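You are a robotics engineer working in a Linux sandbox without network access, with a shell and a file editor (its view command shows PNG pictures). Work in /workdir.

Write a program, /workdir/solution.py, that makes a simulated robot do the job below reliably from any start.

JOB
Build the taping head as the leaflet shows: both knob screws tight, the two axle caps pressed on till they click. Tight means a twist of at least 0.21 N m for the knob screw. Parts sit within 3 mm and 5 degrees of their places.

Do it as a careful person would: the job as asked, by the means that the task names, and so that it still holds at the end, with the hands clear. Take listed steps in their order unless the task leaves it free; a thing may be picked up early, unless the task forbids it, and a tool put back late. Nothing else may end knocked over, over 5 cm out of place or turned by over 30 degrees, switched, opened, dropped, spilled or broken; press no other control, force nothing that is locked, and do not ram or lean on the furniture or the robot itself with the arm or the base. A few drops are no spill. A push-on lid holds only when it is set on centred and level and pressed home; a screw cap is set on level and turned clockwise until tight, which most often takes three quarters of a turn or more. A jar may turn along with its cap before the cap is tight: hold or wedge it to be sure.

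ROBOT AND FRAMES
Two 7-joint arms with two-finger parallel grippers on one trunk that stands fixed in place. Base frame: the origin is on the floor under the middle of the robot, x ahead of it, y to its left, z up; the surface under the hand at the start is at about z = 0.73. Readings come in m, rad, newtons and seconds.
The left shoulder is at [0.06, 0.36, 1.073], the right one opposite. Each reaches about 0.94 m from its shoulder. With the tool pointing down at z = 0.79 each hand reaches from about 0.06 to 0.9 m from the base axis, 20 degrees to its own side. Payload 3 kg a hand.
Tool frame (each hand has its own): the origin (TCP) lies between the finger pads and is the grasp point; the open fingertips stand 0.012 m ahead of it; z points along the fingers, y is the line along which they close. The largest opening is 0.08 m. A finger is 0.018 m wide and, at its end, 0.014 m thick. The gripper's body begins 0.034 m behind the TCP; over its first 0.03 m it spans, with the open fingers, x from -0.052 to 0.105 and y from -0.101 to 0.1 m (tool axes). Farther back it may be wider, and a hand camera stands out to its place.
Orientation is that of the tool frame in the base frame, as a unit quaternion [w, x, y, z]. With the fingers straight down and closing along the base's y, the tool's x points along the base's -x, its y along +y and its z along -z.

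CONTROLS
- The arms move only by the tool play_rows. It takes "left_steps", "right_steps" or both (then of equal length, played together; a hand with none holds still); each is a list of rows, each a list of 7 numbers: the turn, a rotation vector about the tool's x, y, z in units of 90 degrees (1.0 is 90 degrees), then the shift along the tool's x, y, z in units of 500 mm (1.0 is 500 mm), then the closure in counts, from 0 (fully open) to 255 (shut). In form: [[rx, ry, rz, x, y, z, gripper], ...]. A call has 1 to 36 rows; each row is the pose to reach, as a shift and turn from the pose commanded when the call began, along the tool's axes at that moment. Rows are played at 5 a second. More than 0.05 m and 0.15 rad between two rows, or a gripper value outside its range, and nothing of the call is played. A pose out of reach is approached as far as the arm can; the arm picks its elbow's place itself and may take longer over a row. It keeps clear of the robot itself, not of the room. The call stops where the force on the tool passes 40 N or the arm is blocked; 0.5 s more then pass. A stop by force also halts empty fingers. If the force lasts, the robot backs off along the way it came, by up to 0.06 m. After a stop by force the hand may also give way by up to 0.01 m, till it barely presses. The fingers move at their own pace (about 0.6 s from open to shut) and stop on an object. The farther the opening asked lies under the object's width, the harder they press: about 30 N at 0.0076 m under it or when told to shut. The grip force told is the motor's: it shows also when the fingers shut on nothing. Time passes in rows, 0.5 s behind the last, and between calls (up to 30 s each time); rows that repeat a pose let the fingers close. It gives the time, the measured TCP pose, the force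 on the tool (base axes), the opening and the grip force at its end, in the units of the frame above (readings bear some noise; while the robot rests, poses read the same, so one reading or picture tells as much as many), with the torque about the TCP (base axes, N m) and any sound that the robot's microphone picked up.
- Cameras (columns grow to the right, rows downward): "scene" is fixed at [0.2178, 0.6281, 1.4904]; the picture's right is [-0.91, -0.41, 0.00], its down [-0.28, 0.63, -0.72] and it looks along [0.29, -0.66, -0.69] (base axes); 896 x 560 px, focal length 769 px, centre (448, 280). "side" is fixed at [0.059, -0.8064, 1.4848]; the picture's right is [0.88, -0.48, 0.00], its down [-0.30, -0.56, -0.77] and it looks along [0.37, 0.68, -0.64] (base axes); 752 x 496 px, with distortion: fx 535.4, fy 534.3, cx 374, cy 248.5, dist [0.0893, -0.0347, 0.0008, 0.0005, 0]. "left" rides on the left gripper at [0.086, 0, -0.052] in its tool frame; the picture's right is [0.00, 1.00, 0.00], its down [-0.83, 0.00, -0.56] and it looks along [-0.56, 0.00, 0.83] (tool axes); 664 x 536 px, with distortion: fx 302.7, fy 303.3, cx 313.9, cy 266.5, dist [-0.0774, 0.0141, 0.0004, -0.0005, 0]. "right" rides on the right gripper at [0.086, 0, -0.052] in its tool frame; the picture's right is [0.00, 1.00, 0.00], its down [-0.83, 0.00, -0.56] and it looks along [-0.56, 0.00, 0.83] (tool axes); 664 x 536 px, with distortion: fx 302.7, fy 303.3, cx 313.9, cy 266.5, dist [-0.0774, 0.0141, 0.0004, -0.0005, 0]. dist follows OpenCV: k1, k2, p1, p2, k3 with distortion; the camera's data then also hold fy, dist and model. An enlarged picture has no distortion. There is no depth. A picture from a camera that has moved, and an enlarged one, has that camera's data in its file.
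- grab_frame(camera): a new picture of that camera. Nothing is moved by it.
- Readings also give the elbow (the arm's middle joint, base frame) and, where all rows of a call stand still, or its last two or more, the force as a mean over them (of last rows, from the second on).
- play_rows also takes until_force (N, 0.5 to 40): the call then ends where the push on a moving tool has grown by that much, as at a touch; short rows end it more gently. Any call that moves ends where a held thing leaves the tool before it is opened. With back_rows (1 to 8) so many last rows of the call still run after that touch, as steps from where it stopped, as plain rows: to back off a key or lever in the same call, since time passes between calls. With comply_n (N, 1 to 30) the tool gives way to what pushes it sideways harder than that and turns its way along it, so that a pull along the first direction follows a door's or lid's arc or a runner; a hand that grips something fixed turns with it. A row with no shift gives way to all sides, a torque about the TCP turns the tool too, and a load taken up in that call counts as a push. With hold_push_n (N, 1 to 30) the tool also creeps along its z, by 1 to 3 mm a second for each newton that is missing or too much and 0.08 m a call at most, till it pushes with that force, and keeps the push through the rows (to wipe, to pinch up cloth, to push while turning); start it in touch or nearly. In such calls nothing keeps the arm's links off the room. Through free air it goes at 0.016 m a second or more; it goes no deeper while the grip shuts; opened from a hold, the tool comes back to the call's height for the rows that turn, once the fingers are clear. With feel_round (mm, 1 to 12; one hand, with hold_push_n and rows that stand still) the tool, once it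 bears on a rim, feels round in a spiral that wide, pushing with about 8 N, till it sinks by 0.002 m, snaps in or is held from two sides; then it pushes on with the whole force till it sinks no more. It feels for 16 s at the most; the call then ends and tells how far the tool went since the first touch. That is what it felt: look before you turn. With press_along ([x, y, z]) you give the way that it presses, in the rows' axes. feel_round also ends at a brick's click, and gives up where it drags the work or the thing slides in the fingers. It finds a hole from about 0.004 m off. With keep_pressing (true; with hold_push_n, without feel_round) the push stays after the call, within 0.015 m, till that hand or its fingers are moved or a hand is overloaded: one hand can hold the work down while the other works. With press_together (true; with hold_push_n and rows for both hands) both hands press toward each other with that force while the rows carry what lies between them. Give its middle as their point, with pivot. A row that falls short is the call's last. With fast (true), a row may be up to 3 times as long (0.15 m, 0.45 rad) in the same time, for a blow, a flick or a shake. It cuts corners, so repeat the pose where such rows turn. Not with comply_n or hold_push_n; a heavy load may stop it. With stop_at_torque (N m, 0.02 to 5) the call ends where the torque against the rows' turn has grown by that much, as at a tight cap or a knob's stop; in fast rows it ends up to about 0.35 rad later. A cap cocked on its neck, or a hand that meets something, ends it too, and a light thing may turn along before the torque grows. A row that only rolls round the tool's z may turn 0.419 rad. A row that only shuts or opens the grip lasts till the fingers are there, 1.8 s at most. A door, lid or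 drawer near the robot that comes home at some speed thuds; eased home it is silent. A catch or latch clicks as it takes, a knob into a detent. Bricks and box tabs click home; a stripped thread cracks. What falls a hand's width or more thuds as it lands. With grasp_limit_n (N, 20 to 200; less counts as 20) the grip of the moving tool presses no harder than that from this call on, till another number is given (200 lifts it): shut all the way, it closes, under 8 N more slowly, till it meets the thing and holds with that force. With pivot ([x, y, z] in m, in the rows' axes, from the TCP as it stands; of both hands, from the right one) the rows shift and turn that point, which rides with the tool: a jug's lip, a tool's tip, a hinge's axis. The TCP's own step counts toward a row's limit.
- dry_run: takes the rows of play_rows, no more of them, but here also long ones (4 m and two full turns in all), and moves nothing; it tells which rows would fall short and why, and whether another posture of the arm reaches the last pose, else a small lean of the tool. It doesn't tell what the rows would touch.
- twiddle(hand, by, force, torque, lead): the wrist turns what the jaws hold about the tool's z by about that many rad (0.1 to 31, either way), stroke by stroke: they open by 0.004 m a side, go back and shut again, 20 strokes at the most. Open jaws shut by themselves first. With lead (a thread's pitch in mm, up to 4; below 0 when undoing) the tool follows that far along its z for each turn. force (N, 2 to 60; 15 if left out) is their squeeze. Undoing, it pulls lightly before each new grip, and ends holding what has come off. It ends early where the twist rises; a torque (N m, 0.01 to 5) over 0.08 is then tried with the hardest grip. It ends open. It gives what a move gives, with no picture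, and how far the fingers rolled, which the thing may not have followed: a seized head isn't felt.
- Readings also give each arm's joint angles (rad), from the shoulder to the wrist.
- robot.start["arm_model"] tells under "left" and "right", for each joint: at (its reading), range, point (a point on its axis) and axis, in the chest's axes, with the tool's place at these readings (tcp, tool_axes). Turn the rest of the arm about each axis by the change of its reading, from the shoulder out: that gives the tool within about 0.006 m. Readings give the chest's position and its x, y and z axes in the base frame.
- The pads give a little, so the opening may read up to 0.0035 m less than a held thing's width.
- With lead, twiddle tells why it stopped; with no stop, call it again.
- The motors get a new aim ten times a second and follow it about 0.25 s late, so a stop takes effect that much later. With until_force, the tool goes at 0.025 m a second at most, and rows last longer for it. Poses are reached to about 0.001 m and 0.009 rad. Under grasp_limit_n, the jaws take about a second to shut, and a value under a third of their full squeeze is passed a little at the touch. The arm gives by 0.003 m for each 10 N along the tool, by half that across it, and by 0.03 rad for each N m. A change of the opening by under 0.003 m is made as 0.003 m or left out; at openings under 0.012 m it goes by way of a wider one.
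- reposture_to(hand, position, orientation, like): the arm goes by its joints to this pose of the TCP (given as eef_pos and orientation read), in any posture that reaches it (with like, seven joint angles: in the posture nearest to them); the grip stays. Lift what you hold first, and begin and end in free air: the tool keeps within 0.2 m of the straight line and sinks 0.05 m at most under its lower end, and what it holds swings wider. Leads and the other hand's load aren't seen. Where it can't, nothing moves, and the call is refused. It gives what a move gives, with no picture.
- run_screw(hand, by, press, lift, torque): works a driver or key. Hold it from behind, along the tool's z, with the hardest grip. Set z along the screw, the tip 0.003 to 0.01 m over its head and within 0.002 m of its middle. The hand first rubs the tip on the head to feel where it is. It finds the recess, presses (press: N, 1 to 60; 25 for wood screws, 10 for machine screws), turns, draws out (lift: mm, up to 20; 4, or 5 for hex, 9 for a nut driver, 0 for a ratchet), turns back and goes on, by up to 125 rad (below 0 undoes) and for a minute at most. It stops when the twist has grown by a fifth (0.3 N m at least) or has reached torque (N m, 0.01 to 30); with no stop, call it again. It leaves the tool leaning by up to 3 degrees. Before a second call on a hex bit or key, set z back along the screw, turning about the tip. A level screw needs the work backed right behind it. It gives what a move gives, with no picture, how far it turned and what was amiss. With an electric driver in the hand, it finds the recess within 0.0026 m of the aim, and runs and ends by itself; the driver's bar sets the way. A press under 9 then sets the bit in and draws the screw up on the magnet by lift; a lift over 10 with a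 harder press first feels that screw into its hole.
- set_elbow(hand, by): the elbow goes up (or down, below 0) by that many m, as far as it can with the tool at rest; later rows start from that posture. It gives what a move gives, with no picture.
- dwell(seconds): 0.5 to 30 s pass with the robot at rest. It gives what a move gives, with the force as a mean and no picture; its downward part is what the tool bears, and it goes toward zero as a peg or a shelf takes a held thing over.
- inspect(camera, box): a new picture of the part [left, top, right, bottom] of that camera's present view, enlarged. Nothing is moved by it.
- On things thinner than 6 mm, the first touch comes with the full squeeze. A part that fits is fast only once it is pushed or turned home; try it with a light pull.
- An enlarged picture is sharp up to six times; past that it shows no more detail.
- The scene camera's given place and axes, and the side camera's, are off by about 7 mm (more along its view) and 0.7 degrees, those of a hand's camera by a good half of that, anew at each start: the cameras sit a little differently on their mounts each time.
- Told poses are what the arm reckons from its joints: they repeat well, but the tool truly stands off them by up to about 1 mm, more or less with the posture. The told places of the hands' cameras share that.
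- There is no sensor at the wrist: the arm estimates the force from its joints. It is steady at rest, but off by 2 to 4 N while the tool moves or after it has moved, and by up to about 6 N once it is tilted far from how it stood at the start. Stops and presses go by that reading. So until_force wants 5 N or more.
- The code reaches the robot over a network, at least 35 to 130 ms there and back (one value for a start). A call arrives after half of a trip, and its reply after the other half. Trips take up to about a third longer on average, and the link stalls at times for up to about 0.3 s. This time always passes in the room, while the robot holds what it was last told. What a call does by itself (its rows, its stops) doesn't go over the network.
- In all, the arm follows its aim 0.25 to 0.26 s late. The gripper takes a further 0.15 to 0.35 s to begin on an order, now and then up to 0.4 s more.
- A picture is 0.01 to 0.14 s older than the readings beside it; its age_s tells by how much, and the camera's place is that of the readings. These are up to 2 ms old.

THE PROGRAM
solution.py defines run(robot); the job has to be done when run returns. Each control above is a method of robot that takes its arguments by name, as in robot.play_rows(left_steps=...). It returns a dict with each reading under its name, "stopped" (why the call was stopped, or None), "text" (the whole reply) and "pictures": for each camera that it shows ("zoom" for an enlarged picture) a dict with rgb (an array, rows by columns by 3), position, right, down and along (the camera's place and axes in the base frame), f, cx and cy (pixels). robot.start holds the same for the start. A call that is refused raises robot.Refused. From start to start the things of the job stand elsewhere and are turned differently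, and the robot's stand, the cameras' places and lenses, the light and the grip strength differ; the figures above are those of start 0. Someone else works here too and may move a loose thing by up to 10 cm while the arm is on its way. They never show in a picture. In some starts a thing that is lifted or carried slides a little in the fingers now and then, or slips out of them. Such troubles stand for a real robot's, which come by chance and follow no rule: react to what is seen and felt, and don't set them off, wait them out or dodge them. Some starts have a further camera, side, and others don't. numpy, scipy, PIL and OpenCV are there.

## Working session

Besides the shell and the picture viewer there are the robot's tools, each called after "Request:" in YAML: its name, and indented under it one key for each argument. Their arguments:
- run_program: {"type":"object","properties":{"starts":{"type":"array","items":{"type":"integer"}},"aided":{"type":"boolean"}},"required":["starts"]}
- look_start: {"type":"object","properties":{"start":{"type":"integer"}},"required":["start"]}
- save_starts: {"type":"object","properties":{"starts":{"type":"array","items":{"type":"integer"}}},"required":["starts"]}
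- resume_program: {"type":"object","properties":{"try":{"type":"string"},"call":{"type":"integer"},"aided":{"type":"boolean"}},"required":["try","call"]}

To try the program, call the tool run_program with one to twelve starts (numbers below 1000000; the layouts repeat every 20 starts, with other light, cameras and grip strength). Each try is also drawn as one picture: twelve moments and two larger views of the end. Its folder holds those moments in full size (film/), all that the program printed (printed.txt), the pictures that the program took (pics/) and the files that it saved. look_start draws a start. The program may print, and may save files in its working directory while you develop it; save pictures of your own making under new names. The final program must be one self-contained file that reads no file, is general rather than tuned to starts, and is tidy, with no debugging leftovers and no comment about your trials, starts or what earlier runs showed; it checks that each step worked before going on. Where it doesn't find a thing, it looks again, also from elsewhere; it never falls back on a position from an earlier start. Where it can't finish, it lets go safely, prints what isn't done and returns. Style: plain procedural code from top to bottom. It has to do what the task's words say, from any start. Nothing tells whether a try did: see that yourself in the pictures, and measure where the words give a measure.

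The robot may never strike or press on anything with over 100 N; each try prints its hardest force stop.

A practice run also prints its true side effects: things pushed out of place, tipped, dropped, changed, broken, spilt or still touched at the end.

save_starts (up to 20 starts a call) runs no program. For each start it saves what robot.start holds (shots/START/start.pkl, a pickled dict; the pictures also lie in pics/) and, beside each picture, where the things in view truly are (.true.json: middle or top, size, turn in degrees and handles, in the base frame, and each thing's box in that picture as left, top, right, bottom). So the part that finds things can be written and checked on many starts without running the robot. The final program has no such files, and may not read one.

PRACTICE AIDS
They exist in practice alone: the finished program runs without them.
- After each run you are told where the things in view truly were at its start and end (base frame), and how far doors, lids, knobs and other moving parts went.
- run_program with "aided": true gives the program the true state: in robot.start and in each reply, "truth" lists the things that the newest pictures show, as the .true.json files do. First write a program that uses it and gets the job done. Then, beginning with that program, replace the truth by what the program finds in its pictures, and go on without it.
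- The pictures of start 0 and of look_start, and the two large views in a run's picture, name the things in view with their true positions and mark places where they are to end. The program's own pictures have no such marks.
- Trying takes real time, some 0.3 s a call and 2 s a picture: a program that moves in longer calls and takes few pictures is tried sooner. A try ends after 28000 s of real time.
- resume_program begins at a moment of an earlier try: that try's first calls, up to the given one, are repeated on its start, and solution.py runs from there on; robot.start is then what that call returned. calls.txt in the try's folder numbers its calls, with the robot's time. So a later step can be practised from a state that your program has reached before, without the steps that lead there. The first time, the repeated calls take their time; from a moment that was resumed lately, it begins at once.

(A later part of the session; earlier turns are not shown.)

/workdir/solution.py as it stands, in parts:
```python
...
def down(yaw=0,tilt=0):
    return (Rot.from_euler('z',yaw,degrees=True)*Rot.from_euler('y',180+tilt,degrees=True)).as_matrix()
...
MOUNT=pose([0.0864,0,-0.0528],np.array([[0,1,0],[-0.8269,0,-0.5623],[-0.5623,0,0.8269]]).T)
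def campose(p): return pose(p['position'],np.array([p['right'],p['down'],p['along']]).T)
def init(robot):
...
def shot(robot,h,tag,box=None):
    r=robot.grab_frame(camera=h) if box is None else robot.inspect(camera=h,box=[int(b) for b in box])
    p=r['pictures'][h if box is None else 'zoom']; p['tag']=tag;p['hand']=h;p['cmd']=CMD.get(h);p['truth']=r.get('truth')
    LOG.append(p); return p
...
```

```bash
mkdir -p /workdir/src; cd /workdir; cat > src/10_base.py <<'E'
"""Builds the taping head of the leaflet.

The parts are found and measured by fitting edge models to the pictures of the
hand cameras. Every part is looked at before it is taken, again in the fingers
over its seat, and once more after it has been let go.
Poses are 4 x 4 matrices in metres; the models are written in millimetres.
"""
import itertools

import cv2
import numpy as np
from scipy.optimize import least_squares
from scipy.spatial.transform import Rotation

MM = 0.001
DEG = np.pi / 180
TABLE_Z = 0.73
HANDS = ("left", "right")
UP = np.array([0.0, 0.0, 1.0])


# ---------------------------------------------------------------- geometry

def pose(position=(0, 0, 0), rotation=np.eye(3)):
    T = np.eye(4)
    T[:3, :3] = rotation
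    T[:3, 3] = position
    return T


def turn(axes, angles):
    return Rotation.from_euler(axes, angles).as_matrix()


def twist(x):
    return pose(x[:3], Rotation.from_rotvec(x[3:]).as_matrix())


def untwist(T):
    return np.r_[T[:3, 3], Rotation.from_matrix(T[:3, :3]).as_rotvec()]


def inv(T):
    return pose(-T[:3, :3].T @ T[:3, 3], T[:3, :3].T)


def carry(T, points):
    return np.asarray(points, float) @ T[:3, :3].T + T[:3, 3]


def raised(T, height):
    return pose(height * UP) @ T


def norm(a):
    return np.linalg.norm(a, axis=-1)


def unit(a):
    return a / np.maximum(norm(a), 1e-12)[..., None]


def wrap(angle):
    return (angle + np.pi) % (2 * np.pi) - np.pi


def heading(vector):
    return np.arctan2(vector[1], vector[0])


def lean(T):
    """Angle between the z axis of a pose and the vertical, up or down."""
    return np.arccos(min(1.0, abs(T[2, 2])))


def pointing(yaw, tilt=0.0):
    """Tool rotation with the fingers down; a positive tilt lifts the camera."""
    return turn("ZY", [yaw, np.pi + tilt])


# ------------------------------------------------------------------ models
# A piece is (edges, planes). A row of edges holds a point, the edge's
# direction, the normals of the two faces that meet there, and its type.

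SMOOTH, CREASE, BORE = 0, 1, 2


def circle(radius, z, at=(0, 0), sides=32):
    a = np.arange(sides) * 2 * np.pi / sides
    return np.c_[at[0] + radius * np.cos(a), at[1] + radius * np.sin(a), np.full(sides, z)]


def rounded(length, width, radius, z, at=(0, 0), steps=4):
    corners = []
    for k, (sx, sy) in enumerate([(1, 1), (-1, 1), (-1, -1), (1, -1)]):
        a = np.linspace(k, k + 1, steps) * np.pi / 2
        corners.append(np.c_[at[0] + sx * (length / 2 - radius) + radius * np.cos(a),
                             at[1] + sy * (width / 2 - radius) + radius * np.sin(a), np.full(steps, z)])
    return np.vstack(corners)


def edge_points(a, b, face_a, face_b, step):
    a, b, face_a, face_b = (q.reshape(-1, 3) for q in (a, b, face_a, face_b))
    counts = np.maximum(1, np.round(norm(b - a) / step)).astype(int)
    i = np.repeat(np.arange(len(a)), counts)
    along = np.concatenate([(np.arange(n) + 0.5) / n for n in counts])[:, None]
    kind = np.where((face_a * face_b).sum(1) < np.cos(40 * DEG), CREASE, SMOOTH)
    return np.c_[a[i] + along * (b - a)[i], unit(b - a)[i], face_a[i], face_b[i], kind[i]]


def solid(rings, step=3.0):
    """Convex body through level rings of points, from bottom to top."""
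    rings = np.array(rings, float)
    following = np.roll(rings, -1, 1)
    sides = unit(np.cross(following[:-1] - rings[:-1], rings[1:] - rings[:-1]))
    lid = np.broadcast_to(UP, sides[:1].shape)
    faces = np.concatenate([-lid, sides, lid])
    edges = np.vstack([edge_points(rings, following, faces[:-1], faces[1:], step),
                       edge_points(rings[:-1], rings[1:], np.roll(sides, 1, 1), sides, step)])
    offsets = np.r_[(sides * rings[:-1]).sum(2).ravel(), -rings[0, 0, 2], rings[-1, 0, 2]]
    return edges, np.c_[np.vstack([sides.reshape(-1, 3), -UP, UP]), offsets]


def lathe(profile, at=(0, 0), sides=32, step=3.0):
    return solid([circle(r, z, at, sides) for r, z in profile], step)


def slab(length, width, radius, bottom, top, at=(0, 0), step=4.0):
    return solid([rounded(length, width, radius, z, at) for z in (bottom, top)], step)


def bore(radius, z, at=(0, 0), facing=1):
    points = circle(radius, z, at, 20)
    normal = np.broadcast_to(facing * UP, points.shape)
    along = unit(np.cross(UP, points - [*at, z]))
    return np.c_[points, along, normal, normal, np.full(len(points), BORE)], None


def tube(radius, height, hole):
    profile = [(radius - 0.8, 0), (radius, 0.8), (radius, height - 0.8), (radius - 0.8, height)]
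    return [lathe(profile), bore(hole, height - 1.5), bore(hole, 1.5, facing=-1)]


def skin(edges, planes):
    """Points all over a piece: its edges, and a grid on its top face."""
    low, high = edges[:, :3].min(0), edges[:, :3].max(0)
    x, y = np.meshgrid(np.arange(low[0], high[0], 8.0), np.arange(low[1], high[1], 8.0))
    grid = np.c_[x.ravel(), y.ravel(), np.full(x.size, high[2])]
    grid = grid[(grid @ planes[:, :3].T <= planes[:, 3] + 0.01).all(1)]
    points = np.vstack([edges[:, :3], grid])
    return points[np.unique(np.round(points / 4), axis=0, return_index=True)[1]]


def model(*pieces):
    edges = np.vstack([e for e, _ in pieces])
    edges[:, :3] *= MM
    bodies = [(e, p) for e, p in pieces if p is not None]
    low, high = edges[:, :3].min(0), edges[:, :3].max(0)
    return {"edges": edges, "planes": [p * [1, 1, 1, MM] for _, p in bodies],
            "skin": np.vstack([skin(e, p) for e, p in bodies]) * MM,
            "middle": (low + high) / 2, "radius": norm(edges[:, :3] - (low + high) / 2).max(),
            "height": high[2]}


GUIDE_PINS = [(-88, 42), (-12, 44), (-56, -6)]
CHUTE_PINS = [(-20, -46), (16, -46)]
PRESS_PIN = (44, 10)
WIPER_PIN = (92, -38)
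PINS = GUIDE_PINS + CHUTE_PINS + [PRESS_PIN, WIPER_PIN]
POSTS = [(-98, -48), (98, 48)]
BLOCK_HOLES = [(-32, 0), (32, 0)]
HANDLE = (-10, -2)
DECK, POST_TOP, PIN_TOP, PLATE_TOP, BLOCK_TOP = 12, 79.5, 95, 85, 30
SHANK = 12
EASEL_LEAN = 60 * DEG
CHUTE_OUTLINE = [(-29, -9), (29, -9)] + [(x, 12 - 9.6 * (x / 29) ** 2) for x in np.linspace(29, -29, 9)]

MODELS = {
    "frame": model(slab(230, 130, 12, 4, DECK),
                   *[lathe([(4, DECK), (4, PIN_TOP - 1.6), (2.4, PIN_TOP)], p, 16, 6) for p in PINS],
                   *[lathe([(7, DECK), (7, POST_TOP)], p, 24, 6) for p in POSTS]),
    "plate": model(slab(230, 130, 12, 0, 5), slab(44, 16, 3, 5, 30, HANDLE, 3),
                   *[bore(4.9, 5, p) for p in PINS + POSTS]),
    "block": model(slab(108, 44, 4, 0, BLOCK_TOP), *[bore(4.7, BLOCK_TOP - 1, p) for p in BLOCK_HOLES]),
    "easel": model(slab(412, 293, 1, -2, 0, (0, 146.5), 8)),
    "guide": model(*tube(12, 66, 4.4)),
    "wiper": model(*tube(17, 66, 4.4)),
    "press": model(*tube(24, 57, 8.4)),
    "sleeve": model(*tube(11, 68, 7.45)),
    "bush": model(lathe([(14.2, 0), (15, 0.8), (15, 4.2), (14.2, 5)]), lathe([(7.9, 5), (7.9, 17.2), (7.1, 18)]),
                  bore(4.4, 16.8), bore(4.4, 1.2, facing=-1)),
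    "chute": model(solid([np.c_[CHUTE_OUTLINE, np.full(11, z)] for z in (0, 66)]),
                   *[bore(4.45, z, (x, 0), f) for x in (-18, 18) for z, f in ((64.7, 1), (1.3, -1))]),
    "screw": model(lathe([(3.6, 0), (3.6, SHANK)], sides=16, step=2), lathe([(8, SHANK), (8, 21.5)], step=2),
                   lathe([(12.3, 21.5), (13.8, 23), (13.8, 33.5), (12.3, 35)], step=2)),
    "cap": model(lathe([(9, 0), (9, 13), (6, 16)], step=2)),
}

# Boxes that enclose the hand, in its tool frame: low corner, high corner.
HAND_BOXES = [((-21, -102, -128), (21, 102, -34)),
              ((-53, -18, -82), (-21, 18, -42)),
              ((73, -16, -84), (108, 16, -47)),
              ((21, -8, -100), (80, 8, -64)),
              ((-50, -50, -160), (50, 50, -95)),
              ((-75, -75, -290), (75, 75, -150))]
FINGER_BOXES = [((-9, 0, -10), (9, 15, 12)), ((-10, 3, -18), (10, 21, -10)), ((-11, 8, -34), (11, 27, -18))]


def hand_boxes(opening):
    """Low and high corners of the six finger boxes and of the hand's other boxes."""
    finger = np.array(FINGER_BOXES) * MM + [0, opening / 2, 0]
    return np.concatenate([finger, np.sort(finger * [1, -1, 1], axis=1), np.array(HAND_BOXES) * MM])


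# ------------------------------------------------------------------- state

ARMS = {}      # per hand: tool pose, opening, closure, camera mount, what it holds
THINGS = []    # per thing: kind, pose, and the host and seat once it is fitted
E
cat > src/20_vision.py <<'E'


# ---------------------------------------------------------------- pictures

CAMERA_ON_TOOL = pose([0.0864, 0, -0.0528], np.array([[0, 1, 0], [-0.8269, 0, -0.5623], [-0.5623, 0, 0.8269]]).T)


def told_tool(picture):
    axes = Rotation.from_matrix(np.array([picture["right"], picture["down"], picture["along"]]).T)
    return pose(picture["position"], axes.as_matrix()) @ inv(CAMERA_ON_TOOL)


def intrinsics(picture):
    return np.array([[picture["f"], 0, picture["cx"] - 0.5],
                     [0, picture.get("fy", picture["f"]), picture["cy"] - 0.5], [0, 0, 1]])


def make_view(hand, picture, opening):
    K, image = intrinsics(picture), picture["rgb"]
    if picture.get("dist") is not None:
        image = cv2.undistort(image, K, np.asarray(picture["dist"], float))
    image = cv2.GaussianBlur(image.astype(np.float32), (0, 0), 0.8)
    grain = np.median(norm(image[::4, 2::4] - image[::4, :-2:4])) / 2
    return {"hand": hand, "image": image, "K": K, "tool": told_tool(picture), "opening": opening,
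            "faint": max(2.5, 2.5 * grain)}


def camera(view):
    return view["tool"] @ ARMS[view["hand"]]["mount"]


def project(view, points):
    x = carry(inv(camera(view)), points) @ view["K"].T
    return x[..., :2] / np.maximum(x[..., 2:], 1e-3)


def skin_of(thing):
    return carry(thing["T"], MODELS[thing["kind"]]["skin"])


def middle(thing):
    return carry(thing["T"], MODELS[thing["kind"]]["middle"])


def zoom_box(hand, points, margin):
    """Box of the hand camera's picture that holds these points with a margin round them."""
    arm = ARMS[hand]
    x = carry(inv(arm["tool"] @ arm["mount"]), points)
    x[:, 2] = np.maximum(x[:, 2], 0.03)
    x[:, :2] = np.clip(x[:, :2], -1.3 * x[:, 2:], 1.3 * x[:, 2:])
    uv = cv2.projectPoints(x, np.zeros(3), np.zeros(3), arm["K"], arm["dist"])[0][:, 0]
    size = arm["size"]
    low, high = np.clip(uv.min(0), 0, size), np.clip(uv.max(0), 0, size)
    extent = high - low + 2 * margin * arm["K"][0, 0] / x[:, 2].mean()
    half = size / 2 * np.clip((extent / size).max(), 1 / 6, 1)
    centre = np.clip((low + high) / 2, half, size - half)
    return [int(v) for v in (*(centre - half), *(centre + half))]


def look(robot, hand, points=None, margin=0.012):
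    """A picture from the hand's camera, enlarged on the points if any are given."""
    arm = ARMS[hand]
    if points is None:
        picture = robot.grab_frame(camera=hand)["pictures"][hand]
    else:
        picture = robot.inspect(camera=hand, box=zoom_box(hand, points, margin))["pictures"]["zoom"]
    view = make_view(hand, picture, arm["opening"])
    arm["tool"] = view["tool"]
    return view


# ------------------------------------------------------------ edge fitting

def behind(points, eye, bodies, slack=0.3 * MM):
    """Which points are hidden from the eye by one of the convex bodies."""
    hidden = np.zeros(len(points), bool)
    for planes in bodies:
        a = points @ planes[:, :3].T - planes[:, 3] + slack
        b = planes[:, :3] @ eye - planes[:, 3] + slack
        t = a / np.where(a == b, 1e-12, a - b)
        enter = np.where((a > 0) & (b <= 0), t, 0).max(1)
        leave = np.where((a <= 0) & (b > 0), t, 1).min(1)
        hidden |= (enter < leave) & ~((a > 0) & (b > 0)).any(1)
    return hidden


def covered(points, view, others):
    """Which points the fingers or other things hide, or the picture leaves out."""
    eye = camera(view)[:3, 3]
    uv = project(view, points)
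    hidden = ((uv < 6) | (uv > np.array(view["image"].shape[1::-1]) - 7)).any(1)
    boxes = [np.c_[np.vstack([-np.eye(3), np.eye(3)]), np.r_[-low, high]]
             for low, high in hand_boxes(view["opening"])[:7]]
    back = inv(view["tool"])
    hidden |= behind(carry(back, points), carry(back, eye), boxes, -0.5 * MM)
    rays = unit(points - eye)
    for thing in others:
        shape, back = MODELS[thing["kind"]], inv(thing["T"])
        near = np.nonzero(~hidden & (norm(np.cross(rays, middle(thing) - eye)) < shape["radius"]))[0]
        if len(near):
            hidden[near] = behind(carry(back, points[near]), carry(back, eye), shape["planes"], -0.2 * MM)
    return hidden


def visible_edges(kind, T, view, others):
    shape = MODELS[kind]
    edges = shape["edges"]
    eye = carry(inv(T), camera(view)[:3, 3])
    rays = eye - edges[:, :3]
    front_a, front_b = (edges[:, 6:9] * rays).sum(1) > 0, (edges[:, 9:12] * rays).sum(1) > 0
    keep = (front_a != front_b) | (front_a & front_b & (edges[:, 12] != SMOOTH))
    edges, rays = edges[keep], unit(rays[keep])
    lifted = edges[:, :3] + 0.004 * rays * (edges[:, 12:] == BORE)
    keep = ~behind(lifted, eye, shape["planes"])
    keep[keep] = ~covered(carry(T, lifted[keep]), view, others)
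    return edges[keep]


def find_edges(view, points, directions, reach):
    """Searches the picture across model edges.

    Gives, for each point, the direction in space across its edge, how far that
    way the picture's edge lies, its strength, and the size of a pixel there.
    """
    C = camera(view)
    uv = project(view, points)
    along = unit(project(view, points + 1e-4 * directions) - uv)
    across = along[:, ::-1] * [1, -1]
    normal = unit(np.cross(points - C[:3, 3], directions))
    gain = ((project(view, points + 1e-4 * normal) - uv) * across).sum(1) / 1e-4
    span = max(1.5, reach * np.median(np.abs(gain)))
    steps = np.arange(-np.ceil(1.5 * span) - 1, np.ceil(1.5 * span) + 1.1, 0.5)
    line = uv[:, None] + steps[None, :, None] * across[:, None]
    profile = sum(cv2.remap(view["image"], (line + k * along[:, None]).astype(np.float32), None,
                            cv2.INTER_LINEAR, borderMode=cv2.BORDER_REPLICATE) for k in (-1.5, 0, 1.5)) / 3
    slope = norm(profile[:, 2:] - profile[:, :-2])
    before, here, after, steps = slope[:, :-2], slope[:, 1:-1], slope[:, 2:], steps[2:-2]
    peaks = (here >= after) & (here > before) & (here > view["faint"])
    merit = peaks * np.sqrt(here) * np.exp(-0.5 * (steps / span) ** 2)
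    best = np.arange(len(points)), merit.argmax(1)
    bend = np.minimum(before[best] - 2 * here[best] + after[best], -1e-6)
    shift = steps[best[1]] + 0.5 * np.clip(0.5 * (before[best] - after[best]) / bend, -1, 1)
    return normal, shift / gain, here[best] * peaks[best] / view["faint"], 1 / np.abs(gain)


def measure(T, edges, views, reach):
    """find_edges over several views, with the points in front."""
    found = []
    for view, e in zip(views, edges):
        if len(e):
            points = carry(T, e[:, :3])
            found.append((points, *find_edges(view, points, e[:, 3:6] @ T[:3, :3].T, reach)))
    return [np.concatenate(column) for column in zip(*found)]


def support(kind, T, views, others=()):
    """Share of the model's visible edge points that the pictures show, and their number."""
    edges = [visible_edges(kind, T, view, others) for view in views]
    count = sum(len(e) for e in edges)
    if not count:
        return 0.0, 0
    _, _, offset, strength, pixel = measure(T, edges, views, 0.4 * MM)
    return np.mean((strength > 0) & (np.abs(offset) < np.maximum(0.5 * MM, 0.9 * pixel))), count


def fit(kind, start, views, freedom, reaches, others=(), axes=np.eye(3)):
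    """Pose that lays the model's edges on the pictures', and its support.

    freedom: how far the pose may stray from the start, along and about the
    axes, in mm and degrees. reaches: the search range of each round, in mm.
    """
    freedom = np.asarray(freedom, float) * np.repeat([MM, DEG], 3)
    pivot = pose(carry(start, MODELS[kind]["middle"]), axes)
    x, T = np.zeros(6), start
    for reach in np.asarray(reaches) * MM:
        edges = [visible_edges(kind, T, view, others) for view in views]
        if sum(len(e) for e in edges) < 8:
            return T, 0.0
        points, normal, offset, strength, pixel = measure(T, edges, views, reach)
        arms = points - carry(T, MODELS[kind]["middle"])
        J = np.c_[normal @ axes, np.cross(arms, normal) @ axes] * freedom
        sigma = np.maximum(0.5 * pixel, max(0.12 * MM, 0.4 * reach))
        step = np.zeros(6)
        for _ in range(6):
            weight = np.minimum(strength / 4, 1) / (sigma ** 2 + (offset - J @ step) ** 2) / 4
            step = np.linalg.solve(J.T @ (J * weight[:, None]) + np.eye(6), J.T @ (weight * offset) - x)
        x = x + step
        T = pivot @ twist(x * freedom) @ inv(pivot) @ start
    return T, support(kind, T, views, others)[0]
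E
cat > src/30_motion.py <<'E'


# ------------------------------------------------------------------ motion

SHOULDER = {"left": np.array([0.06, 0.36, 1.073]), "right": np.array([0.06, -0.36, 1.073])}
SIDE = {"left": 1, "right": -1}
WRIST_RANGE = 150 * DEG
FULL_OPENING = 0.08


def read_arms(reply):
    for hand, arm in ARMS.items():
        w, x, y, z = reply[hand + "_orientation"]
        arm["tool"] = pose(reply[hand + "_eef_pos"], Rotation.from_quat([x, y, z, w]).as_matrix()) @ arm["trim"]
        arm["tool"][:3, 3] += arm["bias"]
        arm["opening"] = reply[hand + "_finger_gap"]
        arm["force"] = np.array(reply[hand + "_wrist_force"])
    return reply


def set_up(robot):
    ARMS.clear()
    THINGS.clear()
    for hand in HANDS:
        picture = robot.start["pictures"][hand]
        ARMS[hand] = {"closure": 0, "mount": CAMERA_ON_TOOL, "held": None, "trim": np.eye(4),
                      "bias": told_tool(picture)[:3, 3] - robot.start[hand + "_eef_pos"],
                      "K": intrinsics(picture), "dist": np.asarray(picture.get("dist", np.zeros(5)), float),
                      "size": np.array(picture["rgb"].shape[1::-1])}
    read_arms(robot.start)


def bearing(hand, position):
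    return heading(position - SHOULDER[hand])


def mid_yaw(hand, position):
    """Yaw of the tool at which the wrist stands in the middle of its range."""
    return bearing(hand, position) - SIDE[hand] * 45 * DEG


def yaw_of(hand, T):
    """The tool's yaw, counted the way that the wrist can turn."""
    centre = mid_yaw(hand, T[:3, 3])
    return centre + wrap(heading(T[:2, 1]) - np.pi / 2 - centre)


def strain(hand, T):
    """How awkward a pose is for the arm: 0 when easy, 1 at its limits, more beyond."""
    wrist = carry(T, [0, 0, -0.207]) - SHOULDER[hand]
    axial = wrist @ T[:3, 2]
    span = np.hypot(axial, np.sqrt(wrist @ wrist - axial ** 2) - 0.088)
    roll = abs(yaw_of(hand, T) - mid_yaw(hand, T[:3, 3]))
    return max(0, (span - 0.64) / 0.072, (0.26 - span) / 0.13, (roll - 100 * DEG) / (WRIST_RANGE - 100 * DEG))


def between(A, B, step=0.045, angle=0.14):
    """Poses along the straight way from A to B, without A."""
    x = untwist(inv(A) @ B)
    n = int(max(norm(x[:3]) / step, norm(x[3:]) / angle)) + 1
    return [A @ twist(x * (i + 1) / n) for i in range(n)]


def swing(hand, A, B):
    """Poses from A to B that turn the wrist within its range and keep off the shoulder."""
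    yaws = yaw_of(hand, A), yaw_of(hand, B)
    plain = [pose(rotation=turn("z", -yaw) @ T[:3, :3]) for yaw, T in zip(yaws, (A, B))]
    nod = untwist(inv(plain[0]) @ plain[1])
    radii = [norm((T[:3, 3] - SHOULDER[hand])[:2]) for T in (A, B)]
    n = int(max(norm(B[:3, 3] - A[:3, 3]) / 0.04, (abs(yaws[1] - yaws[0]) + norm(nod)) / 0.135)) + 1
    poses = []
    for t in np.arange(1, n + 1) / n:
        position = (1 - t) * A[:3, 3] + t * B[:3, 3]
        out = (position - SHOULDER[hand])[:2]
        least = min(0.36, (1 - t) * radii[0] + t * radii[1])
        position[:2] += unit(out) * max(0, least - norm(out))
        poses.append(pose(position, turn("z", (1 - t) * yaws[0] + t * yaws[1])) @ plain[0] @ twist(t * nod))
    return poses


def rows_for(hand, poses, closure):
    back = inv(ARMS[hand]["tool"])
    steps = (untwist(back @ T) for T in poses)
    return [[*map(float, x[3:] / (np.pi / 2)), *map(float, x[:3] / 0.5), closure] for x in steps]


def calls_for(hand, poses):
    """Splits a way into calls: at most 30 rows, and well under half a turn each."""
    calls, first = [[]], ARMS[hand]["tool"]
    for T in poses:
        if len(calls[-1]) == 30 or norm(untwist(inv(first) @ T)[3:]) > 2.7:
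            first = calls[-1][-1]
            calls.append([])
        calls[-1].append(T)
    return calls


def closure_for(opening):
    return int(round(255 * (1 - np.clip(opening / FULL_OPENING, 0, 1))))


def play(robot, hand, poses, opening=None, rest=0, **options):
    """Moves the hand through the poses. Gives the last reply."""
    arm = ARMS[hand]
    if opening is not None:
        arm["closure"] = closure_for(opening)
    calls = calls_for(hand, poses)
    calls[-1] += [calls[-1][-1]] * rest
    for call in calls:
        reply = read_arms(robot.play_rows(**{hand + "_steps": rows_for(hand, call, arm["closure"])}, **options))
        if reply["stopped"] or not arrived(hand, call[-1], 0.004):
            break
    return reply


def arrived(hand, T, within=0.002):
    x = untwist(inv(T) @ ARMS[hand]["tool"])
    return norm(x[:3]) < within and norm(x[3:]) < 10 * within
E
cat > dev/build.py <<'E'
import sys,glob
core=''.join(open(f).read() for f in sorted(glob.glob('/workdir/src/*.py')))
open('/workdir/dev/core.py','w').write(core)
extra=''.join('\n'+open('/workdir/dev/'+f).read() for f in sys.argv[1:])
open('/workdir/solution.py','w').write(core+extra)
E
cat > dev/e5.py <<'E'
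import pickle
def run(robot):
    set_up(robot); LOG=[]
    fr=[t for t in robot.start['truth'] if t['name']=='head frame'][0]['centre']
    def go(h,T):
        A=ARMS[h]['tool']; r=play(robot,h,swing(h,A,T),rest=2)
        if not arrived(h,T): print('short',h,T[:3,3],r['stopped'],r[h+'_joint angles'])
    def snap(h,tag,pts=None):
        p=robot.grab_frame(camera=h)['pictures'][h] if pts is None else robot.inspect(camera=h,box=zoom_box(h,pts,0.012))['pictures']['zoom']
        p.update(hand=h,tag=tag,gap=ARMS[h]['opening']); LOG.append(p)
    park=lambda h: pose([0.30,SIDE[h]*0.64,1.04],pointing(0))
    for h in HANDS:
        play(robot,h,between(ARMS[h]['tool'],pose([*ARMS[h]['tool'][:2,3],1.06],pointing(0))))
    go('right',park('right'))
    for h in HANDS:
        s=SIDE[h]
        for x,y in [(0.44,0.40),(0.66,0.38),(0.66,0.12),(0.42,0.10)]:
            go(h,pose([x,s*y-0.04,1.04],pointing(0,15*DEG))); snap(h,'survey')
        out=(np.array(fr)-SHOULDER[h])[:2]; p=SHOULDER[h][:2]+unit(out)*min(norm(out),0.68); p=np.r_[p,0.98]
        pts=np.array([[fr[0]+a,fr[1]+b,z] for a in(-.11,.11) for b in(-.11,.11) for z in(.74,.80)])
        for yaw,tilt in[(130,0),(65,-12),(0,15),(-60,0),(-120,0)]:
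            go(h,pose(p,pointing(mid_yaw(h,p)+s*yaw*DEG,tilt*DEG))); snap(h,'cal',pts)
        go(h,raised(ARMS[h]['tool'],0.06)); go(h,park(h))
    pickle.dump(LOG,open('log.pkl','wb'))
E
python3 dev/build.py e5.py; python3 -c "
import time;t=time.time();import solution as s;print(time.time()-t,{k:(len(m['edges']),len(m['skin'])) for k,m in s.MODELS.items()})"
```

```text
0.5521388053894043 {'frame': (3032, 1844), 'plate': (772, 890), 'block': (328, 293), 'easel': (388, 2030), 'guide': (904, 292), 'wiper': (904, 433), 'press': (936, 533), 'sleeve': (936, 308), 'bush': (520, 134), 'chute': (416, 243), 'screw': (704, 197), 'cap': (352, 89)}
```

Request:
run_program:
  starts: [21,22,23,24]
  aided: true

```text
start 21: the program ran to its end; ended at 70 s after 45 calls; force stops 0; side effects: none; picture: runs/009_start21/film.png
truly, at the start (base frame, m): head frame middle [0.442, -0.01, 0.778], turned 91.0 degrees; spacer sleeve middle [0.423, 0.381, 0.764], turned -168.0 degrees; spacer sleeve middle [0.567, 0.071, 0.764], turned 18.0 degrees; guide roller middle [0.554, 0.25, 0.763], turned 62.0 degrees; guide roller middle [0.603, -0.039, 0.763], turned -14.0 degrees; guide roller middle [0.703, 0.215, 0.763], turned 39.0 degrees; wiper roller middle [0.454, 0.325, 0.763], turned -173.0 degrees; press roller middle [0.478, 0.175, 0.758], turned 20.0 degrees; flanged bush middle [0.337, 0.025, 0.739], turned 26.0 degrees; flanged bush middle [0.367, 0.151, 0.739], turned -102.0 degrees; tape chute middle [0.348, 0.257, 0.763], turned 26.0 degrees; cover plate middle [0.376, -0.314, 0.746], turned -92.0 degrees; knob screw middle [0.542, -0.243, 0.74], turned -42.0 degrees; knob screw middle [0.575, -0.2, 0.74], turned -151.0 degrees; axle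 cap middle [0.599, 0.014, 0.738], turned 147.0 degrees; axle cap middle [0.461, -0.163, 0.738], turned -30.0 degrees
truly, at the end (base frame, m): head frame middle [0.442, -0.01, 0.778], turned 91.0 degrees; spacer sleeve middle [0.423, 0.381, 0.764], turned -168.0 degrees; spacer sleeve middle [0.567, 0.071, 0.764], turned 18.0 degrees; guide roller middle [0.554, 0.25, 0.763], turned 62.0 degrees; guide roller middle [0.603, -0.039, 0.763], turned -14.0 degrees; guide roller middle [0.703, 0.215, 0.763], turned 39.0 degrees; wiper roller middle [0.454, 0.325, 0.763], turned -173.0 degrees; press roller middle [0.478, 0.175, 0.758], turned 20.0 degrees; flanged bush middle [0.337, 0.025, 0.739], turned 26.0 degrees; flanged bush middle [0.367, 0.151, 0.739], turned -102.0 degrees; tape chute middle [0.348, 0.257, 0.763], turned 26.0 degrees; cover plate middle [0.376, -0.314, 0.746], turned -92.0 degrees; knob screw middle [0.542, -0.243, 0.74], turned -42.0 degrees; knob screw middle [0.575, -0.2, 0.74], turned -151.0 degrees; axle cap middle [0.599, 0.014, 0.738], turned 147.0 degrees; axle cap middle [0.461, -0.163, 0.738], turned -30.0 degrees

start 22: the program ran to its end; ended at 71 s after 45 calls; force stops 0; side effects: none; picture: runs/009_start22/film.png
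truly, at the start (base frame, m): head frame middle [0.401, -0.082, 0.778], turned -87.0 degrees; spacer sleeve middle [0.511, -0.221, 0.764], turned -172.0 degrees; spacer sleeve middle [0.56, 0.13, 0.764], turned -13.0 degrees; guide roller middle [0.41, 0.148, 0.763], turned -124.0 degrees; guide roller middle [0.539, -0.021, 0.763], turned -128.0 degrees; guide roller middle [0.254, 0.141, 0.763], turned -73.0 degrees; wiper roller middle [0.265, 0.228, 0.763], turned -46.0 degrees; press roller middle [0.466, 0.238, 0.758], turned 113.0 degrees; flanged bush middle [0.482, 0.104, 0.739], turned 131.0 degrees; flanged bush middle [0.288, 0.091, 0.739], turned -80.0 degrees; tape chute middle [0.267, -0.051, 0.763], turned -104.0 degrees; cover plate middle [0.311, -0.401, 0.746], turned -97.0 degrees; knob screw middle [0.539, -0.16, 0.74], turned 59.0 degrees; knob screw middle [0.438, -0.267, 0.74], turned -169.0 degrees; axle cap middle [0.522, -0.31, 0.738], turned -166.0 degrees; axle cap middle [0.411, -0.552, 0.738], turned -36.0 degrees
truly, at the end (base frame, m): head frame middle [0.401, -0.082, 0.778], turned -87.0 degrees; spacer sleeve middle [0.511, -0.221, 0.764], turned -172.0 degrees; spacer sleeve middle [0.56, 0.13, 0.764], turned -13.0 degrees; guide roller middle [0.41, 0.148, 0.763], turned -124.0 degrees; guide roller middle [0.539, -0.021, 0.763], turned -128.0 degrees; guide roller middle [0.254, 0.141, 0.763], turned -73.0 degrees; wiper roller middle [0.265, 0.228, 0.763], turned -46.0 degrees; press roller middle [0.466, 0.238, 0.758], turned 113.0 degrees; flanged bush middle [0.482, 0.104, 0.739], turned 131.0 degrees; flanged bush middle [0.288, 0.091, 0.739], turned -80.0 degrees; tape chute middle [0.267, -0.051, 0.763], turned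 -104.0 degrees; cover plate middle [0.311, -0.401, 0.746], turned -97.0 degrees; knob screw middle [0.539, -0.16, 0.74], turned 59.0 degrees; knob screw middle [0.438, -0.267, 0.74], turned -169.0 degrees; axle cap middle [0.522, -0.31, 0.738], turned -166.0 degrees; axle cap middle [0.411, -0.552, 0.738], turned -36.0 degrees

start 23: the program ran to its end; ended at 70 s after 45 calls; force stops 0; side effects: none; picture: runs/009_start23/film.png
truly, at the start (base frame, m): head frame middle [0.65, -0.05, 0.778], turned -90.0 degrees; spacer sleeve middle [0.782, 0.264, 0.764], turned -68.0 degrees; spacer sleeve middle [0.728, 0.175, 0.764], turned 151.0 degrees; guide roller middle [0.639, 0.257, 0.763], turned 127.0 degrees; guide roller middle [0.534, 0.052, 0.763], turned -9.0 degrees; guide roller middle [0.581, 0.185, 0.763], turned -4.0 degrees; wiper roller middle [0.576, 0.109, 0.763], turned -162.0 degrees; press roller middle [0.553, 0.272, 0.758], turned -41.0 degrees; flanged bush middle [0.711, 0.392, 0.739], turned 153.0 degrees; flanged bush middle [0.63, 0.207, 0.739], turned -94.0 degrees; tape chute middle [0.68, 0.105, 0.763], turned 10.0 degrees; cover plate middle [0.601, -0.327, 0.746], turned -90.0 degrees; knob screw middle [0.537, -0.046, 0.74], turned 179.0 degrees; knob screw middle [0.745, -0.118, 0.74], turned -90.0 degrees; axle cap middle [0.829, -0.217, 0.738], turned -50.0 degrees; axle cap middle [0.502, -0.315, 0.738], turned -44.0 degrees
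truly, at the end (base frame, m): head frame middle [0.65, -0.05, 0.778], turned -90.0 degrees; spacer sleeve middle [0.782, 0.264, 0.764], turned -68.0 degrees; spacer sleeve middle [0.728, 0.175, 0.764], turned 151.0 degrees; guide roller middle [0.639, 0.257, 0.763], turned 127.0 degrees; guide roller middle [0.534, 0.052, 0.763], turned -9.0 degrees; guide roller middle [0.581, 0.185, 0.763], turned -4.0 degrees; wiper roller middle [0.576, 0.109, 0.763], turned -162.0 degrees; press roller middle [0.553, 0.272, 0.758], turned -41.0 degrees; flanged bush middle [0.711, 0.392, 0.739], turned 153.0 degrees; flanged bush middle [0.63, 0.207, 0.739], turned -94.0 degrees; tape chute middle [0.68, 0.105, 0.763], turned 10.0 degrees; cover plate middle [0.601, -0.327, 0.746], turned -90.0 degrees; knob screw middle [0.537, -0.046, 0.74], turned 179.0 degrees; knob screw middle [0.745, -0.118, 0.74], turned -90.0 degrees; axle cap middle [0.829, -0.217, 0.738], turned -50.0 degrees; axle cap middle [0.502, -0.315, 0.738], turned -44.0 degrees

start 24: the program ran to its end; ended at 72 s after 45 calls; force stops 0; side effects: none; picture: runs/009_start24/film.png
truly, at the start (base frame, m): head frame middle [0.585, -0.044, 0.778], turned 82.0 degrees; spacer sleeve middle [0.529, 0.116, 0.764], turned 45.0 degrees; spacer sleeve middle [0.397, 0.321, 0.764], turned 113.0 degrees; guide roller middle [0.372, 0.223, 0.763], turned 67.0 degrees; guide roller middle [0.443, -0.155, 0.763], turned -118.0 degrees; guide roller middle [0.527, 0.185, 0.763], turned -168.0 degrees; wiper roller middle [0.608, 0.298, 0.763], turned 139.0 degrees; press roller middle [0.615, 0.217, 0.758], turned -106.0 degrees; flanged bush middle [0.461, 0.155, 0.739], turned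 -25.0 degrees; flanged bush middle [0.377, 0.108, 0.739], turned -78.0 degrees; tape chute middle [0.453, -0.022, 0.763], turned -51.0 degrees; cover plate middle [0.441, -0.349, 0.746], turned -89.0 degrees; knob screw middle [0.387, -0.168, 0.74], turned 58.0 degrees; knob screw middle [0.673, -0.372, 0.74], turned -39.0 degrees; axle cap middle [0.428, 0.052, 0.738], turned -136.0 degrees; axle cap middle [0.379, -0.056, 0.738], turned -148.0 degrees
truly, at the end (base frame, m): head frame middle [0.585, -0.044, 0.778], turned 82.0 degrees; spacer sleeve middle [0.529, 0.116, 0.764], turned 45.0 degrees; spacer sleeve middle [0.397, 0.321, 0.764], turned 113.0 degrees; guide roller middle [0.372, 0.223, 0.763], turned 67.0 degrees; guide roller middle [0.443, -0.155, 0.763], turned -118.0 degrees; guide roller middle [0.527, 0.185, 0.763], turned -168.0 degrees; wiper roller middle [0.608, 0.298, 0.763], turned 139.0 degrees; press roller middle [0.615, 0.217, 0.758], turned -106.0 degrees; flanged bush middle [0.461, 0.155, 0.739], turned -25.0 degrees; flanged bush middle [0.377, 0.108, 0.739], turned -78.0 degrees; tape chute middle [0.453, -0.022, 0.763], turned -51.0 degrees; cover plate middle [0.441, -0.349, 0.746], turned -89.0 degrees; knob screw middle [0.387, -0.168, 0.74], turned 58.0 degrees; knob screw middle [0.673, -0.372, 0.74], turned -39.0 degrees; axle cap middle [0.428, 0.052, 0.738], turned -136.0 degrees; axle cap middle [0.379, -0.056, 0.738], turned -148.0 degrees
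short right [ 0.3  -0.64  1.04] None [-0.216, -0.639, -0.625, 2.663, -0.407, 1.061, -0.529]
```

```bash
cd /workdir; ls; ls src dev runs; wc -l src/*.py dev/*.py
```

```text
dev
pics
runs
shots
solution.py
src
start0
dev:
a.png
b.png
build.py
c.png
cal6.pkl
cal6b.pkl
camchk.py
core.py
e1.py
e2.py
e3.py
e4.py
e5.py
g1.py
g2.py
g3.py
g4.py
g5.py
g6.py
leaf.png
leaf_s.png
lib0.py
m0.png
m1.png
m12.png
m16.png
m4.png
m8.png
mont.py
reach.py
show.py
stitch.py
tab.py
tab.txt
truth.py
v.png
v2.png
vis0.py

runs:
002_start0
003_start0
004_start0
005_start0
006_start0
007_start0
008_start0
009_start21
009_start22
009_start23
009_start24

src:
10_base.py
20_vision.py
30_motion.py
  218 src/10_base.py
  189 src/20_vision.py
  118 src/30_motion.py
    5 dev/build.py
   10 dev/camchk.py
  525 dev/core.py
   16 dev/e1.py
   26 dev/e2.py
   28 dev/e3.py
   19 dev/e4.py
   24 dev/e5.py
   11 dev/g1.py
   18 dev/g2.py
   38 dev/g3.py
   13 dev/g4.py
   23 dev/g5.py
   11 dev/g6.py
   40 dev/lib0.py
    5 dev/mont.py
   14 dev/reach.py
   10 dev/show.py
   14 dev/stitch.py
   10 dev/tab.py
    6 dev/truth.py
  125 dev/vis0.py
 1516 total
```

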